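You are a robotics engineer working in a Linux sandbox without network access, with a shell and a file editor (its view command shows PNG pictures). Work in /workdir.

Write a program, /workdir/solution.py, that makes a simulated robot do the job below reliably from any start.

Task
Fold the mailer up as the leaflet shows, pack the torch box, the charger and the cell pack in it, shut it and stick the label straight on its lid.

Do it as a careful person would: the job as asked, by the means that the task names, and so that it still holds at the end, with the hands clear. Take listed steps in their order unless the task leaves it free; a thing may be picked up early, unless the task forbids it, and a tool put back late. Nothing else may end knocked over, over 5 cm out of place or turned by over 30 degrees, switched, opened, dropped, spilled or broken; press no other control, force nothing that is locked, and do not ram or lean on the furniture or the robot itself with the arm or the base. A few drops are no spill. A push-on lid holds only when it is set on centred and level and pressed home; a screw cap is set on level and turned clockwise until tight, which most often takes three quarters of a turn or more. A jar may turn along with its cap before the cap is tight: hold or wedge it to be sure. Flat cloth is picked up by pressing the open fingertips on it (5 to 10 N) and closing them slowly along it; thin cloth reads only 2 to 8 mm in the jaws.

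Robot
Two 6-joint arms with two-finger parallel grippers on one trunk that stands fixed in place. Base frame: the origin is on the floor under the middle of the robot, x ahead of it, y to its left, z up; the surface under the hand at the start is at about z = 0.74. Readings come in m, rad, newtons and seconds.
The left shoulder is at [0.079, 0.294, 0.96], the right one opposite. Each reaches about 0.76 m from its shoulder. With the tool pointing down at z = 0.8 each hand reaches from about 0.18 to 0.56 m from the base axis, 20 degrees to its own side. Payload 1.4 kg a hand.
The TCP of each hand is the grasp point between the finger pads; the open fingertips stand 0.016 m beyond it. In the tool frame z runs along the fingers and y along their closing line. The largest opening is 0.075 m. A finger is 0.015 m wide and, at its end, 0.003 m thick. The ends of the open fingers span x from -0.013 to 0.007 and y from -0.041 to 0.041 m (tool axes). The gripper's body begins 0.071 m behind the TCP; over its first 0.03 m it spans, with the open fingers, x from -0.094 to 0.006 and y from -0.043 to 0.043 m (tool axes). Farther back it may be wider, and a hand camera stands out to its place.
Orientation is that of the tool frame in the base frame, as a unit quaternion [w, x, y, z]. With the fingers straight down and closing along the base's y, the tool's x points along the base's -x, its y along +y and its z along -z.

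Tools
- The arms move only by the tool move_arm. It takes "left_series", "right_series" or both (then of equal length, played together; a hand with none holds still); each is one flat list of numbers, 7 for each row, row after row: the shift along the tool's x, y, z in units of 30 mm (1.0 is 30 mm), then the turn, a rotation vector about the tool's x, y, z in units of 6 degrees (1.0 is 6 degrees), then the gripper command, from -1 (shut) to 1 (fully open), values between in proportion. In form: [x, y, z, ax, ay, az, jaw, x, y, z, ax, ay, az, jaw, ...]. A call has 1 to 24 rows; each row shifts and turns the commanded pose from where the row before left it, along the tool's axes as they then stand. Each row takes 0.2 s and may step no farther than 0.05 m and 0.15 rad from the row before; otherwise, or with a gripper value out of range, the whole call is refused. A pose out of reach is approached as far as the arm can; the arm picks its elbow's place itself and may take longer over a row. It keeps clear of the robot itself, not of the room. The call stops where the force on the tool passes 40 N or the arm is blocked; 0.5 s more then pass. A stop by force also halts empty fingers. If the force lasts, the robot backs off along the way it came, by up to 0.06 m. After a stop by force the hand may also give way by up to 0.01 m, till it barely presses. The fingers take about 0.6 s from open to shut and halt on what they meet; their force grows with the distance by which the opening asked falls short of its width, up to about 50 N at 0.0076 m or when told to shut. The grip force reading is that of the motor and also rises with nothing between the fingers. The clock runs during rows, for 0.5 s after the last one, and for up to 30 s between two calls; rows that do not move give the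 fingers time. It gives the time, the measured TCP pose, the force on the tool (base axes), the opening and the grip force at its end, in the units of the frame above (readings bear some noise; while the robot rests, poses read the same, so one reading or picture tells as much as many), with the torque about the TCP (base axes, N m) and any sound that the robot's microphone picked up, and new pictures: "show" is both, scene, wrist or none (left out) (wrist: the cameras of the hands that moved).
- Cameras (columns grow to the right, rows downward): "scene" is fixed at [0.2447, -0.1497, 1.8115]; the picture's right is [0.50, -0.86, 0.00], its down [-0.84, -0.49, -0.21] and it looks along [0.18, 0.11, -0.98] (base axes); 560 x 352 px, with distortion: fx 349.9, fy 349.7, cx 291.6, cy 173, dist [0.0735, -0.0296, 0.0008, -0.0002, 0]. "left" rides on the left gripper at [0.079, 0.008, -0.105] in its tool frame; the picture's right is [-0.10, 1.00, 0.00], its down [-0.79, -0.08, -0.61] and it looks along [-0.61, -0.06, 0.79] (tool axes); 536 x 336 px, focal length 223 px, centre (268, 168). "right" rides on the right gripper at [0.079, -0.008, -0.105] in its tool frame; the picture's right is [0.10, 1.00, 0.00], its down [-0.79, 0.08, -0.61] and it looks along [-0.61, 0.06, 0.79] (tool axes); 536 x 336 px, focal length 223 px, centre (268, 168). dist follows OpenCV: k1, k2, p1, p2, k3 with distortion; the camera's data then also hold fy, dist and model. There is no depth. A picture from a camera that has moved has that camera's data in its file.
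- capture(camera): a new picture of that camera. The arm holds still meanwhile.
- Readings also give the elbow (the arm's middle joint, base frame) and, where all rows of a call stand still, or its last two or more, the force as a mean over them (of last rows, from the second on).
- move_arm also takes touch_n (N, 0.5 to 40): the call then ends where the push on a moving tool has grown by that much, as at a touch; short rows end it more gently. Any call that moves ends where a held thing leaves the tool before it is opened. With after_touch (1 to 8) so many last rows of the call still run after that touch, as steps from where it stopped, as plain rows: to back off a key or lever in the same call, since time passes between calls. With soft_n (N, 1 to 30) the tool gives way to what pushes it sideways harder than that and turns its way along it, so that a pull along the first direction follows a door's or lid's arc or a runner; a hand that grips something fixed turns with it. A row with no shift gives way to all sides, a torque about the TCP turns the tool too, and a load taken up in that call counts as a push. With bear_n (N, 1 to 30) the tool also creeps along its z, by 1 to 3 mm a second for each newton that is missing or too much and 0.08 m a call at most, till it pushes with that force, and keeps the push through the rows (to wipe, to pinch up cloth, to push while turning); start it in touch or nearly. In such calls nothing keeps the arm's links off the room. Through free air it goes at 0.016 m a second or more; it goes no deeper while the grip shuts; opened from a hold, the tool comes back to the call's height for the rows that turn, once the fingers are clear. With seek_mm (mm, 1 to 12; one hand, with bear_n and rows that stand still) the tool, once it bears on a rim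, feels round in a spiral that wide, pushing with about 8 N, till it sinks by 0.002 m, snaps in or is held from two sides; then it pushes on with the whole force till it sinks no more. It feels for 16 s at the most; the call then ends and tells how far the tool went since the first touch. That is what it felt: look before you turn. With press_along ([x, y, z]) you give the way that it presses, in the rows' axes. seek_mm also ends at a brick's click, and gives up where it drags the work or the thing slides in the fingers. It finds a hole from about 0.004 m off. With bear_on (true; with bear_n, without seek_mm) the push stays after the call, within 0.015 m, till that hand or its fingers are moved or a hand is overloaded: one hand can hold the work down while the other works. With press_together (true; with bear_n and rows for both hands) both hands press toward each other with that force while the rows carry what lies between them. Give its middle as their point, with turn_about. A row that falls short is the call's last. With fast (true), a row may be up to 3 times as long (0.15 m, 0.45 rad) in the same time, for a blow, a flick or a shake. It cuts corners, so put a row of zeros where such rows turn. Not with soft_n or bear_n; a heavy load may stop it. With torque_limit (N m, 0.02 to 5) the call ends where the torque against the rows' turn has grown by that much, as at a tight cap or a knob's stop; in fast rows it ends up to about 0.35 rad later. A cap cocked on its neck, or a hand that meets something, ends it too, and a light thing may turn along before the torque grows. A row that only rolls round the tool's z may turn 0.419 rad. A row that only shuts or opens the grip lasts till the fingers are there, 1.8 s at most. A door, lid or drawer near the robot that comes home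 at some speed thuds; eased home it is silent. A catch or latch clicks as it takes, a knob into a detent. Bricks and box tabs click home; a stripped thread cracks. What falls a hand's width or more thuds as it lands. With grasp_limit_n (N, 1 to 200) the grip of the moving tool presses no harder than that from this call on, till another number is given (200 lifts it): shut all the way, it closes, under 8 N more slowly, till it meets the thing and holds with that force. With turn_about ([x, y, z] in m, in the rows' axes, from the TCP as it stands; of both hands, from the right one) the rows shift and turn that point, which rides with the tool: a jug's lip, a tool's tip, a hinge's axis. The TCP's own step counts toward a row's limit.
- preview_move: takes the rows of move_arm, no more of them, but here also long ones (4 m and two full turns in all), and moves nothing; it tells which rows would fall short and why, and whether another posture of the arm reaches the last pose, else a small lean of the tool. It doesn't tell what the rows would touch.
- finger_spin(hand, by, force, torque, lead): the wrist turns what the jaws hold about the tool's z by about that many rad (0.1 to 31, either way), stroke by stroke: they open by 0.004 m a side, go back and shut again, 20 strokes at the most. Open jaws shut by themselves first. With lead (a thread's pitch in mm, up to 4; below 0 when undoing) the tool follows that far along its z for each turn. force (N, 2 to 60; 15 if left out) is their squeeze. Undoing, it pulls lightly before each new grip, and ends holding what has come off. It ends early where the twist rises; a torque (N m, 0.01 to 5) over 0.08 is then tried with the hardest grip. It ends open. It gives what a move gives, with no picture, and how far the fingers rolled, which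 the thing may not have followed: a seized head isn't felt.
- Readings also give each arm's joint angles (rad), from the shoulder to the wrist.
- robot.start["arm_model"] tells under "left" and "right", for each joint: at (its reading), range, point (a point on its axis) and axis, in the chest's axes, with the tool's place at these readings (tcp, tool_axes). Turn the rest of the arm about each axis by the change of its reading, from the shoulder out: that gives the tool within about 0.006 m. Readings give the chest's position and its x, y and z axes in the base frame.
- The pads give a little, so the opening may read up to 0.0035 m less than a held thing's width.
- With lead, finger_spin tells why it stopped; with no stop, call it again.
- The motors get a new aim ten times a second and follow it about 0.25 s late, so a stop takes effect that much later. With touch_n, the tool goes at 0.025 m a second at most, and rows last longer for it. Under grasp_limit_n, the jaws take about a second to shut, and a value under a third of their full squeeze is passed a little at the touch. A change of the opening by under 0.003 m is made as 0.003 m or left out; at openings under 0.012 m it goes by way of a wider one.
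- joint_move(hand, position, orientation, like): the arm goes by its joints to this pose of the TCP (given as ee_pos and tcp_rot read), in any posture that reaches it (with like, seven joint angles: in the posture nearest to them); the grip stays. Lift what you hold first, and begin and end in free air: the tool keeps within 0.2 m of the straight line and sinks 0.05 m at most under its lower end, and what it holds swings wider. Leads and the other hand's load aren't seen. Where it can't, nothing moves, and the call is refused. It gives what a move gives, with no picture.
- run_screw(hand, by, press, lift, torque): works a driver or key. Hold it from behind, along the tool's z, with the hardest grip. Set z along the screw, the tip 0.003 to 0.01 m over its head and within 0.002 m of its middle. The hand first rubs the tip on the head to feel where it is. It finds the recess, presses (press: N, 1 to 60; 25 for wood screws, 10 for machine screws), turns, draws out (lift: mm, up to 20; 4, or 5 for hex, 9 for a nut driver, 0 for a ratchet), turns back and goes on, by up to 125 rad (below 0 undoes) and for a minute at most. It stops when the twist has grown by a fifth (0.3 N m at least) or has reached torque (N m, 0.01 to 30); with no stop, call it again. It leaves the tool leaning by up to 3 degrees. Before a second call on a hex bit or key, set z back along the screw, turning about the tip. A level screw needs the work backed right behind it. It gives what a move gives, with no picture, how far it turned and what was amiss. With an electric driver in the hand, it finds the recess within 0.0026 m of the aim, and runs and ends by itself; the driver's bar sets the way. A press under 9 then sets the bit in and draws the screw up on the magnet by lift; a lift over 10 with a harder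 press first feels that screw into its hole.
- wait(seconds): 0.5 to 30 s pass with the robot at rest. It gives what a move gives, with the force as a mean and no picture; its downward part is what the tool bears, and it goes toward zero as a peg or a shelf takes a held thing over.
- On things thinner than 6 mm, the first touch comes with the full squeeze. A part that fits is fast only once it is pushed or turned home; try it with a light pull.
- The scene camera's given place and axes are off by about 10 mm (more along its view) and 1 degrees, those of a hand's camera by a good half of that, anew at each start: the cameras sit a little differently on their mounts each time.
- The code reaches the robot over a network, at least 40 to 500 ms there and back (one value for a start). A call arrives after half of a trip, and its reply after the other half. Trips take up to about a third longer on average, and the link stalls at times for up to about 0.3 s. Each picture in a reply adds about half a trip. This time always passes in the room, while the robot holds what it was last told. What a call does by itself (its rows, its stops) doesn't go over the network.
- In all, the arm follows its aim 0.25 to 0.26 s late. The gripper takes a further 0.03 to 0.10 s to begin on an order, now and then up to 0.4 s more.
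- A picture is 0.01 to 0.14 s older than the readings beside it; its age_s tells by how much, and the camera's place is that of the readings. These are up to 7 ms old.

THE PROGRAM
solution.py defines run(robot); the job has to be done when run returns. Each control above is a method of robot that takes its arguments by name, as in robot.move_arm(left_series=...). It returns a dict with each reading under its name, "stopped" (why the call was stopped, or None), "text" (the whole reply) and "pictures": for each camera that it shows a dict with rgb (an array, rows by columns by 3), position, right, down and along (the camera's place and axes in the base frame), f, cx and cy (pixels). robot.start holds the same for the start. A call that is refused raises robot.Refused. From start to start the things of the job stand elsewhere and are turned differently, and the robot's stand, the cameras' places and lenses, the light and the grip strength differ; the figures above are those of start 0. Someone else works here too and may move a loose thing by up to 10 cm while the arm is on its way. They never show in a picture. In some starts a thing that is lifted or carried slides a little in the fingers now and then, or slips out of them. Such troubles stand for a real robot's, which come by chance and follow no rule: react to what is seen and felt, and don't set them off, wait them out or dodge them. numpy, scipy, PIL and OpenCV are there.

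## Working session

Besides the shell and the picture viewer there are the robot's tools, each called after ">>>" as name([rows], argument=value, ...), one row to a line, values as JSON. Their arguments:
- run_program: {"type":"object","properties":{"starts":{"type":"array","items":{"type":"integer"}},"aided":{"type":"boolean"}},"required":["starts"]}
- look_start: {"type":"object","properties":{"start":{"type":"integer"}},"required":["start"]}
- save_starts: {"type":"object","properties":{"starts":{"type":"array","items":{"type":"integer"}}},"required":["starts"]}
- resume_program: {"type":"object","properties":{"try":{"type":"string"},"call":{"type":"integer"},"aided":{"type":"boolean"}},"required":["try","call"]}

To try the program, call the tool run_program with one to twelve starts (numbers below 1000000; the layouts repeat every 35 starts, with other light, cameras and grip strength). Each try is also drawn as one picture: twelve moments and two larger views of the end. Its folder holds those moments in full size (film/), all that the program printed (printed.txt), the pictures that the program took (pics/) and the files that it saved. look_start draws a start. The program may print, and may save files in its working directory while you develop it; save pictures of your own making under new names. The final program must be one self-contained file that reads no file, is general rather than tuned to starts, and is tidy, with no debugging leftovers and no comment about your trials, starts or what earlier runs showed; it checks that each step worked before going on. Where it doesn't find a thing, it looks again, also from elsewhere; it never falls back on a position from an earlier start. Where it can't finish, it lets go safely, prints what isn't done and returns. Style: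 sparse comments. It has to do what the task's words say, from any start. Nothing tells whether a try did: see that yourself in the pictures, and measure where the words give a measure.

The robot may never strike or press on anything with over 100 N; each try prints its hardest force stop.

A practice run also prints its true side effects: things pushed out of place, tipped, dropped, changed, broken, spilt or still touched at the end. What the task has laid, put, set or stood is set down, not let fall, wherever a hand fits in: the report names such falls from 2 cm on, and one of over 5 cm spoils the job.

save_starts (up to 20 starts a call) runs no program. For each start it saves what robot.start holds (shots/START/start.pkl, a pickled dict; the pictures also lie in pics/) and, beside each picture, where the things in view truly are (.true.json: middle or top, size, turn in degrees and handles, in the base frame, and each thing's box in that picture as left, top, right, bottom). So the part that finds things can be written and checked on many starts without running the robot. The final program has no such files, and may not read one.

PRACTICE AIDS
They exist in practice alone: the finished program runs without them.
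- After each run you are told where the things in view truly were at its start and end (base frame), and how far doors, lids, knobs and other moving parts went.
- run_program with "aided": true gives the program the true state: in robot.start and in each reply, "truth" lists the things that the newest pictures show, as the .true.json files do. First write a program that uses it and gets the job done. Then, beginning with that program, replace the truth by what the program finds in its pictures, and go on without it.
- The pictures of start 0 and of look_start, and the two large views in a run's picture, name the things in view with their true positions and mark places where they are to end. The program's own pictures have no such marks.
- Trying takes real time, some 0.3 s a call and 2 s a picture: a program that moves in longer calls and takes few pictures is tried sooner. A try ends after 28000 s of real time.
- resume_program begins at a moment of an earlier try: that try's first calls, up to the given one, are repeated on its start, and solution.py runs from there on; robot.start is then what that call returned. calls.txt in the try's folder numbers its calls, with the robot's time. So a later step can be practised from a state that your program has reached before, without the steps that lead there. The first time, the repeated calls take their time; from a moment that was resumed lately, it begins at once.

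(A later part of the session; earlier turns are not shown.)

```bash
cd /workdir; head -12 runs/068_start1/printed.txt | cut -c1-170; ls runs/068_start1/pics | grep png | tr '\n' ' '; sed -n '186,205p' runs/068_start1/calls.txt | tr '\n' ';'
```

```text
top 8 r 98 -23 63.1 c 113 -45 27 F -0 -0 9 Lt=76 Ri=109 Rt=69 Ro=90 F=87 B=87 lid=8 eRF=90 wL=12 wR=-1 |443 160 741 y-89 t0
top 16 r 98 -26 59.4 c 130 -72 -5 F -0 2 17 Lt=76 Ri=109 Rt=69 Ro=90 F=87 B=87 lid=8 eRF=90 wL=12 wR=-1 |443 160 742 y-89 t0
top 25 r 102 -30 53.0 c 151 -104 -37 F 2 1 22 Lt=76 Ri=109 Rt=69 Ro=90 F=87 B=87 lid=8 eRF=90 wL=12 wR=-1 |443 160 742 y-89 t0
off r 104 -29 109.1 c 102 -30 113 F 1 -1 -1 Ri=109 Rt=70 Ro=90 F=87 B=87 lid=8 tuck=-6 eRF=90 wL=12 wR=-1 |443 160 741 y-89 t0
hold 0.0099 l -36 -60 29.9 c -38 -62 28 F 0 0 -0 Li=103 Lt=76 Lo=90 Ri=109 Rt=70 F=87 B=87 lid=8 eLF=90 eRF=90 |444 160 741 y-89 t0
held l -36 -60 31.8 c -43 -68 30 F 1 0 0 Li=103 Lt=76 Lo=90 Ri=109 Rt=70 F=91 B=87 lid=8 eLF=90 eRF=90 |444 161 743 y-88 t1
around l -126 64 147.7 c -127 62 144 F 0 0 0 Li=104 Lt=76 Lo=90 Rt=70 Ro=90 lid=8 tuck=-6 eRB=90 wL=11 wR=-1 |450 50 741 y-98 t0
grip 0.0024 0.0024 l -125 63 145.1 c -127 62 144 F -0 1 -0 Li=104 Lt=76 Lo=90 Ri=64 Rt=50 Ro=51 lid=7 eRB=85 wL=1 wR=1 |429 42 749 y-90 t6
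in l -80 34 152.7 c -83 25 144 F -2 -1 2 Li=104 Lt=76 Lo=90 Ri=65 Rt=53 Ro=51 lid=8 tuck=-6 eRB=85 wL=93 wR=94 |435 41 752 y-89 t9
down l -79 1 136.9 c -84 -18 97 F -1 0 11 Li=104 Lt=76 Lo=90 Ri=104 Ro=56 lid=23 tuck=-6 eRB=88 wL=92 wR=97 |451 40 742 y-89 t0
off l -82 -75 116.2 c -85 -75 115 F 1 2 -0 Li=104 Lt=76 Lo=90 Ri=75 Rt=44 Ro=52 F=91 eLF=90 eRF=89 wR=54 |442 37 741 y-90 t0
{'Li': 103.5, 'Lt': 75.7, 'Lo': 89.7, 'Ri': 74.7, 'Rt': 43.5, 'Ro': 52.0, 'eLF': 89.6, 'eRF': 89.1, 'wL': 11.7, 'wR': 54.1, 'F': 90.8, 'lid': 9}
244_left.png 244_right.png 244_scene.png 247_right.png 248_right.png 249_right.png 263_scene.png 265_left.png 265_right.png 265_scene.png 267_left.png 267_right.png 267_scene.png 268_left.png 268_right.png 268_scene.png 269_left.png 269_right.png 269_scene.png 272_left.png 272_right.png 272_scene.png 274_left.png 274_scene.png 275_left.png 275_scene.png 276_left.png 276_scene.png 277_left.png 277_scene.png 278_left.png 278_scene.png 279_left.png 279_right.png 279_scene.png 186 479.6 s move_arm;187 481.1 s move_arm;188 483.8 s move_arm;189 486.4 s move_arm;190 489.2 s move_arm;191 492.2 s move_arm;192 496.3 s move_arm;193 498.8 s move_arm;194 500.5 s move_arm;195 503.5 s move_arm;196 505.1 s move_arm;197 506.1 s move_arm;198 507.2 s move_arm;199 509.7 s move_arm;200 510.7 s move_arm;201 511.8 s move_arm;202 514.3 s move_arm;203 514.6 s capture;204 517.7 s move_arm;205 519.3 s move_arm;
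```

```bash
cd /workdir && ls && wc -l *.py
```

```text
cam.py
card.py
clr.py
crop.py
dev.py
dry.py
e1.py
e10.py
e11.py
e12.py
e13.py
e14.py
e2.py
e3.py
e4.py
e5.py
e6.py
e7.py
e8.py
e9.py
fitc.py
fitk.py
geo.py
job.py
kin0.py
lib.py
m1.py
m2.py
mk.sh
mont.py
outl.py
pics
res.py
resume.py
runs
shots
solution.py
start0
stats.py
v
xl.py
     8 cam.py
    42 card.py
    31 clr.py
     9 crop.py
    19 dev.py
    49 dry.py
    30 e1.py
    17 e10.py
    40 e11.py
    17 e12.py
    17 e13.py
    21 e14.py
    33 e2.py
    16 e3.py
    20 e4.py
    30 e5.py
    28 e6.py
    31 e7.py
    16 e8.py
    29 e9.py
    31 fitc.py
    18 fitk.py
    16 geo.py
   296 job.py
    21 kin0.py
   230 lib.py
     4 m1.py
    16 m2.py
    14 mont.py
    45 outl.py
     6 res.py
     2 resume.py
   660 solution.py
    20 stats.py
    74 xl.py
  1956 total
```

```bash
cd /workdir && cat lib.py card.py xl.py
```

```text
import numpy as np
import cv2
from scipy.spatial.transform import Rotation as Rot
from scipy.optimize import least_squares

HANDS = ('left', 'right')
SIDE = {'left': 1, 'right': -1}
DOWN = np.diag([-1., 1., -1.])
EX, EY, EZ = np.eye(3)
rad, deg = np.radians, np.degrees
norm = np.linalg.norm


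def vec(*a):
    return np.array(a, float)


def unit(v):
    return np.asarray(v, float) / norm(v)


def rot(v):
    return cv2.Rodrigues(np.asarray(v, float))[0]


def rotvec(R):
    return Rot.from_matrix(R).as_rotvec()


def frame(p, R=np.eye(3)):
    T = np.eye(4)
    T[:3, :3], T[:3, 3] = R, p
    return T


def inv(T):
    return frame(-T[:3, :3].T @ T[:3, 3], T[:3, :3].T)


def apply(T, pts):
    return np.asarray(pts, float) @ T[:3, :3].T + T[:3, 3]


def blend(A, B, s):
    return frame(A[:3, 3] + s * (B[:3, 3] - A[:3, 3]), A[:3, :3] @ rot(s * rotvec(A[:3, :3].T @ B[:3, :3])))


def wrap(a):
    return (a + np.pi) % (2 * np.pi) - np.pi


# Arm geometry; joints are (azimuth, shoulder, elbow, wrist pitch, wrist yaw, roll).
UPPER, FORE, FORE_TILT, WRIST = 0.264, np.hypot(0.245, 0.06), np.arctan2(0.06, 0.245), 0.074
HAND = vec(0.044, 0, 0.1663)
TOOL0 = vec([0, 0, 1], [0, 1, 0], [-1, 0, 0])
Q_LO = vec(-2.5, -1.535, 0.30, -1.535, -1.535, -2.059)
Q_HI = vec(2.5, 2.059, 3.054, 1.535, 1.535, 2.059)


def shoulder(hand):
    return vec(0.06, 0.3 * SIDE[hand], 0.96)


def links(hand, q):
    """Elbow, wrist pitch point, wrist centre and tool frame."""
    A = rot(EZ * q[0])
    a = q[1] + q[2] - np.pi / 2
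    elbow = shoulder(hand) + A @ vec(0.02 + UPPER * np.sin(q[1]), 0, UPPER * np.cos(q[1]))
    pitch = elbow + A @ vec(np.cos(a - FORE_TILT), 0, -np.sin(a - FORE_TILT)) * FORE
    R = A @ rot(EY * (a + q[3]))
    centre = pitch + R[:, 0] * WRIST
    R = R @ rot(EZ * q[4]) @ rot(EX * q[5]) @ TOOL0
    return elbow, pitch, centre, frame(centre + R @ HAND, R)


def fk(hand, q):
    return links(hand, q)[3]


def ik(hand, T):
    """Joint angles and their least margin to a limit (below 0: out of reach)."""
    R = T[:3, :3]
    w = T[:3, 3] - R @ HAND - shoulder(hand)
    az = np.arctan2(w[1], w[0])
    M = rot(-EZ * az) @ R @ TOOL0.T
    yaw = np.arcsin(np.clip(M[1, 0], -1, 1))
    pitch = np.arctan2(-M[2, 0], M[0, 0])
    roll = np.arctan2(-M[1, 2], M[1, 1])
    x = np.hypot(w[0], w[1]) - 0.02 - WRIST * np.cos(pitch)
    z = w[2] + WRIST * np.sin(pitch)
    d = np.hypot(x, z)
    c = (d * d - UPPER ** 2 - FORE ** 2) / (2 * UPPER * FORE)
    bend = np.arccos(np.clip(c, -1, 1))
    q1 = np.arctan2(x, z) - np.arctan2(FORE * np.sin(bend), UPPER + FORE * np.cos(bend))
    q2 = bend + FORE_TILT
    q = vec(az, q1, q2, wrap(pitch - (q1 + q2 - np.pi / 2)), yaw, roll)
    margin = min((q - Q_LO).min(), (Q_HI - q).min())
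    return q, min(margin, 6 * (UPPER + FORE - d))


STIFF = vec(80, 80, 80, 10, 10, 10)


def forcing(hand, T, force, point):
    """The command under which the soft arm rests at T while `point` (tool frame) pushes with `force`."""
    q = ik(hand, T)[0]
    J = np.array([apply(fk(hand, q + d), point) - apply(fk(hand, q), point) for d in np.eye(6) * 1e-4]) / 1e-4
    return fk(hand, q + J @ force / STIFF) @ inv(fk(hand, q)) @ T


# Balls (x, y, z, radius) that fill the hand, in the tool frame, and the wrist, about its centre.
HAND_BALLS = vec([0, 0, 5, 10], [-22, 0, -30, 20], [-10, 32, -78, 15], [-10, -32, -78, 15], [-88, 35, -72, 15],
                 [-88, -35, -72, 15], [-48, 0, -90, 35], [-44, 0, -135, 35], [90, 0, -127, 15], [56, 0, -104, 14]) / 1000
WRIST_BALLS = vec([0, 0, 13, 33], [0, 0, 45, 33], [4, 0, 76, 32], [-22, 0, 72, 32], [-71, 0, 7, 49]) / 1000


def balls(hand, T):
    q = ik(hand, T)[0]
    elbow, pitch, centre, _ = links(hand, q)
    W = frame(centre, rot(EZ * q[0]) @ rot(EY * (q[1] + q[2] + q[3] - np.pi / 2)))
    fore = [[*(pitch + s * (elbow - pitch)), 0.035] for s in (0.25, 0.5, 0.75, 1)]
    return np.vstack([np.c_[apply(T, HAND_BALLS[:, :3]), HAND_BALLS[:, 3]],
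                      np.c_[apply(W, WRIST_BALLS[:, :3]), WRIST_BALLS[:, 3]], fore])


def gap(left, right):
    a, b = balls('left', left), balls('right', right)
    return (norm(a[:, None, :3] - b[:, :3], axis=-1) - a[:, 3:] - b[:, 3]).min()


def trunk_gap(T):
    """Room left between a hand and the robot's platform."""
    body, camera = apply(T, [[-0.044, 0, -0.075], [0.079, 0, -0.105]])
    return min(max(body[0] - 0.225, body[2] - 0.97, abs(body[1]) - 0.49), max(camera[0] - 0.2, camera[2] - 0.86))


def tool(p, along, closing):
    """Tool frame from the fingers' direction and the closing line."""
    z = unit(along)
    y = unit(closing - z * np.dot(closing, z))
    return frame(p, np.c_[np.cross(y, z), y, z])


class Rig:
    """Tracks the commanded poses and turns paths into rows."""

    def __init__(self, robot):
        self.robot = robot
        self.last = robot.start
        self.cmd = {h: self.pose(h) for h in HANDS}
        self.jaw = {h: self.width(h) for h in HANDS}

    def pose(self, hand, reply=None):
        r = reply or self.last
        w, x, y, z = r[hand + '_tcp_rot']
        return frame(r[hand + '_ee_pos'], Rot.from_quat([x, y, z, w]).as_matrix())

    def width(self, hand):
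        return self.last[hand + '_width']

    def force(self, hand):
        return np.array(self.last[hand + '_ft_force'])

    def play(self, paths, show=None, **options):
        """paths: hand -> equally long lists of (pose, opening)."""
        n = len(next(iter(paths.values())))
        size = int(np.ceil(n / np.ceil(n / 24)))
        for i in range(0, n, size):
            call = dict(options)
            for hand, path in paths.items():
                rows, T = [], self.cmd[hand]
                for U, jaw in path[i:i + size]:
                    D = inv(T) @ U
                    rows += [*(D[:3, 3] / 0.03), *(deg(rotvec(D[:3, :3])) / 6), np.clip(jaw / 0.0375 - 1, -1, 1)]
                    T = U
                call[hand + '_series'] = [float(v) for v in rows]
                self.cmd[hand], self.jaw[hand] = T, jaw
            if show and i + size >= n:
                call['show'] = show
            self.last = self.robot.move_arm(**call)
            if self.last['stopped'] or 'out of reach' in self.last['text']:
                for hand in HANDS if self.last['stopped'] else paths:
                    self.cmd[hand] = self.pose(hand)
                break
        return self.last

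    def move(self, step=0.03, turn=0.12, rest=0, show=None, left=None, right=None, **options):
        """Straight legs through waypoints, each a pose or (pose, opening); two hands keep in step."""
        ways = {h: w if isinstance(w, list) else [w] for h, w in (('left', left), ('right', right)) if w is not None}
        now = {h: (self.cmd[h], self.jaw[h]) for h in ways}
        paths = {h: [] for h in ways}
        for k in range(max(map(len, ways.values()))):
            goal, n = {}, 1
            for h, w in ways.items():
                g = w[min(k, len(w) - 1)]
                goal[h] = g if isinstance(g, tuple) else (g, now[h][1])
                D = inv(now[h][0]) @ goal[h][0]
                n = max(n, int(np.ceil(max(norm(D[:3, 3]) / step, norm(rotvec(D[:3, :3])) / turn))))
            for h in ways:
                paths[h] += [(blend(now[h][0], goal[h][0], (i + 1) / n), goal[h][1]) for i in range(n)]
            now = goal
        for h in ways:
            paths[h] += [now[h]] * rest
        return self.play(paths, show, **options)

    def swing(self, hand, T, n=8):
        """Waypoints to T along the joints' straight line."""
        a, b = ik(hand, self.cmd[hand])[0], ik(hand, T)[0]
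        return [fk(hand, a + (b - a) * (i + 1) / n) for i in range(n - 1)] + [T]

    def travel(self, jaw=None, show=None, **goals):
        """Through free air to the goals, in an order that keeps the arms apart."""
        def legs(*stages):
            now, out = dict(self.cmd), []
            for stage in stages:
                q = {h: (ik(h, now[h])[0], ik(h, T)[0]) for h, T in stage.items()}
                for s in np.arange(1, 9) / 8:
                    for h, (a, b) in q.items():
                        now[h] = stage[h] if s == 1 else fk(h, a + (b - a) * s)
                    out.append(dict(now))
            return out

        aside = {h: frame([0.31, 0.3 * SIDE[h], max(0.93, self.cmd[h][2, 3])], DOWN) for h in goals}
        orders = [legs(goals)] + [legs(*({h: goals[h]} for h in hs)) for hs in (list(goals), list(goals)[::-1])]
        orders.append(legs(aside, goals))
        room = [min(gap(p['left'], p['right']) for p in path) for path in orders]
        enough = min(0.025, gap(self.cmd['left'], self.cmd['right']), gap(*orders[0][-1].values())) - 0.002
        path = orders[next((i for i, r in enumerate(room) if r >= enough), int(np.argmax(room)))]
        jaws = {h: self.jaw[h] if jaw is None else jaw[h] if isinstance(jaw, dict) else jaw for h in goals}
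        return self.move(step=0.04, turn=0.14, show=show, **{h: [(p[h], jaws[h]) for p in path] for h in goals})


# The mailer: panel -> (parent, hinge point, way out from the hinge, outline), flat, in mm; u is right, v toward the lid.
def box(u0, u1, v0, v1):
    return [(u0, v0), (u1, v0), (u1, v1), (u0, v1)]


def blank():
    panels = {'floor': (None, (0, 0), (0, 1), box(-98.3, 98.3, -61.5, 61.5)),
              'F': ('floor', (0, -61.5), (0, -1), box(-95, 95, -123.5, -61.5)),
              'B': ('floor', (0, 61.5), (0, 1), box(-95, 95, 61.5, 124.2)),
              'lid': ('B', (0, 124.2), (0, 1), box(-87, 87, 124.2, 244)),
              'tuck': ('lid', (0, 244), (0, 1), [(82, 244), (82, 283), (76, 295), (64, 302),
                                                 (-64, 302), (-76, 295), (-82, 283), (-82, 244)])}
    ear = vec([95, 65], [148, 65], [151, 68], [151, 107], [127, 120.5], [95, 123])
    wing = vec([87, 127], [100, 131], [112, 140], [125, 156], [140, 179], [140, 221], [87, 239])
    for s, n in ((-1, 'L'), (1, 'R')):
        for name, parent, outline in ((n + 'o', 'floor', box(98.3, 161.4, -62.5, 62.5)),
                                      (n + 't', n + 'o', box(161.4, 168.1, -60, 60)),
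                                      (n + 'i', n + 't', [(168.1, -59), (228.5, -56.5), (228.5, 56.5), (168.1, 59)]),
                                      (f'e{n}B', 'B', ear), (f'e{n}F', 'F', ear * [1, -1]), ('w' + n, 'lid', wing)):
            outline = np.array(outline, float)
            panels[name] = (parent, (s * outline[0, 0], 0), (s, 0), outline * [s, 1])
    return {k: (p, vec(*h, 1.5) / 1000, np.cross(vec(*d, 0), EZ), np.c_[o, np.full(len(o), 1.5)] / 1000)
            for k, (p, h, d, o) in panels.items()}


PANELS = blank()


def about(point, turn):
    R = rot(turn)
    return frame(point - R @ point, R)


def fold(angles):
    """Each panel's motion from the flat blank, for hinge angles in degrees."""
    out = {None: np.eye(4)}
    for name, (parent, point, axis, _) in PANELS.items():
        out[name] = out[parent] @ about(point, axis * rad(angles.get(name, 0)))
    del out[None]
    return out


TIP = vec(0.003, 0, 0.016)
np.set_printoptions(precision=4,suppress=True,linewidth=170)
def aim(az,tilt,roll=0): return rot(EZ*rad(az))@rot(-EY*rad(tilt))@DOWN@rot(EZ*rad(roll))
def tipat(p,R,tip=TIP): return frame(np.array(p)-R@tip,R)
def truth(r): return {t['name']:t for t in (r['truth']['things'] if isinstance(r['truth'],dict) else r['truth'])}
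SHORT={'left inner wall':'Li','left wall top':'Lt','left outer wall':'Lo','right inner wall':'Ri','right wall top':'Rt','right outer wall':'Ro','front wall':'F','back wall':'B','lid':'lid','tuck flap':'tuck','left front ear':'eLF','right front ear':'eRF','left back ear':'eLB','right back ear':'eRB','left lid wing':'wL','right lid wing':'wR'}
def angles(r):
    t=truth(r); s=' '.join(f"{v}={t['mailer '+k]['now']:.0f}" for k,v in SHORT.items() if 'mailer '+k in t and abs(t['mailer '+k]['now'])>.5)
    if 'mailer' in t: s+=' |%.0f %.0f %.0f y%.0f t%.0f'%(*(np.array(t['mailer']['centre'])*1000),t['mailer']['yaw'],t['mailer']['tilt'])
    return s
def trueM(r):
    t=truth(r)['mailer']; return frame([*t['centre'][:2],.74],rot(EZ*rad(t['yaw'])))
def log(g,h,M,tag=''):
    T=g.pose(h); print(tag,h[0],'%.0f %.0f %.1f'%tuple(apply(inv(M)@T,TIP)*1000),'c %.0f %.0f %.0f'%tuple(apply(inv(M)@g.cmd[h],TIP)*1000),'F %.0f %.0f %.0f'%tuple(M[:3,:3].T@g.force(h)),angles(g.last) if 'truth' in g.last else '')

def ori(back, lean_back=0, lean_side=0):
    """Fingers down, slanted side toward azimuth `back` (deg, mailer frame: 0=+u, 90=+v); leaning away from it by lean_back; tip swung to the left of it by lean_side."""
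    return rot(EZ*rad(back))@rot(EX*rad(lean_side))@rot(-EY*rad(lean_back))@DOWN
def mk(M):
    def at(u,v,z,R,tip=TIP): return M@tipat(vec(u,v,z)/1000,R,tip)
    return at
def margins(h,ws):
    return round(min(ik(h,w[0] if isinstance(w,tuple) else w)[1] for w in ws),2)
def slide(g,M,G):
    a=wrap(np.arctan2(G[1,0],G[0,0])-np.arctan2(M[1,0],M[0,0]))
    d=M[:3,:3].T@rot(-EZ*a/2)@EY
    P={h:vec(0,.01,0)+SIDE[h]*.09*d for h in HANDS}
    R={'left':aim(-20,10),'right':aim(20,10)}
    W=lambda Q,z,k=1:{h:tipat(apply(Q,P[h]*k+EZ*z),R[h]) for h in HANDS}
    g.travel(jaw=0,**W(M,.05))
    g.move(**W(M,.012),step=.015); g.move(**W(M,-.008),step=.005)
    off={h:apply(inv(M)@g.pose(h),TIP)-P[h] for h in HANDS}
    g.move(**{h:[W(blend(M,G,s),-.008,1.05)[h] for s in (.25,.5,.75,1)] for h in HANDS},step=.01,rest=1)
    for i in range(2):
        e={h:(apply(G,P[h]+off[h])-apply(g.pose(h),TIP))*[1,1,0] for h in HANDS}
        g.move(**{h:frame(e[h])@g.cmd[h] for h in HANDS},step=.005,rest=1)
    g.move(**{h:frame(EZ*.003)@g.pose(h) for h in HANDS},step=.01)
    g.move(**W(G,.1),show='both')
_play=Rig.play
def play(self,paths,show=None,**o):
    r=_play(self,paths,show,**o)
    t=[l for l in r['text'].split('\n') if any(k in l for k in ('stopped','reach','sound','heard'))]
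    if t: print('   !',' / '.join(t)[:230].replace('out of reach, approached as far as the arm can',''))
    return r
Rig.play=play
def tipz(g,h,M,tp=TIP): return apply(inv(M)@g.pose(h),tp)[2]*1000
def mkf(M):
    at=mk(M)
    def fat(h,u,v,z,R,F,tip=TIP): return forcing(h,at(u,v,z,R,tip),M[:3,:3]@vec(*F),tip)
    return at,fat
LONG={v:k for k,v in SHORT.items()}
def ang(g,k):
    t=truth(g.last)
    if 'mailer '+LONG[k] not in t:
        for c in ('scene','left','right'):
            t=truth(g.robot.capture(camera=c))
            if 'mailer '+LONG[k] in t: break
    return t.get('mailer '+LONG[k],{'now':np.nan})['now']
import pickle
CMDS=[]; RESUME=None
_play2=Rig.play
def play2(self,*a,**o):
    r=_play2(self,*a,**o)
    CMDS.append((r['time'],{h:self.cmd[h].tolist() for h in HANDS},dict(self.jaw)))
    if r['time']: pickle.dump(CMDS,open('cmds.pkl','wb'))
    return r
Rig.play=play2
_init=Rig.__init__
def init(self,robot):
    _init(self,robot)
    if RESUME and robot.start['time']: self.cmd={h:np.array(RESUME[0][h]) for h in HANDS}; self.jaw=dict(RESUME[1])
Rig.__init__=init
```

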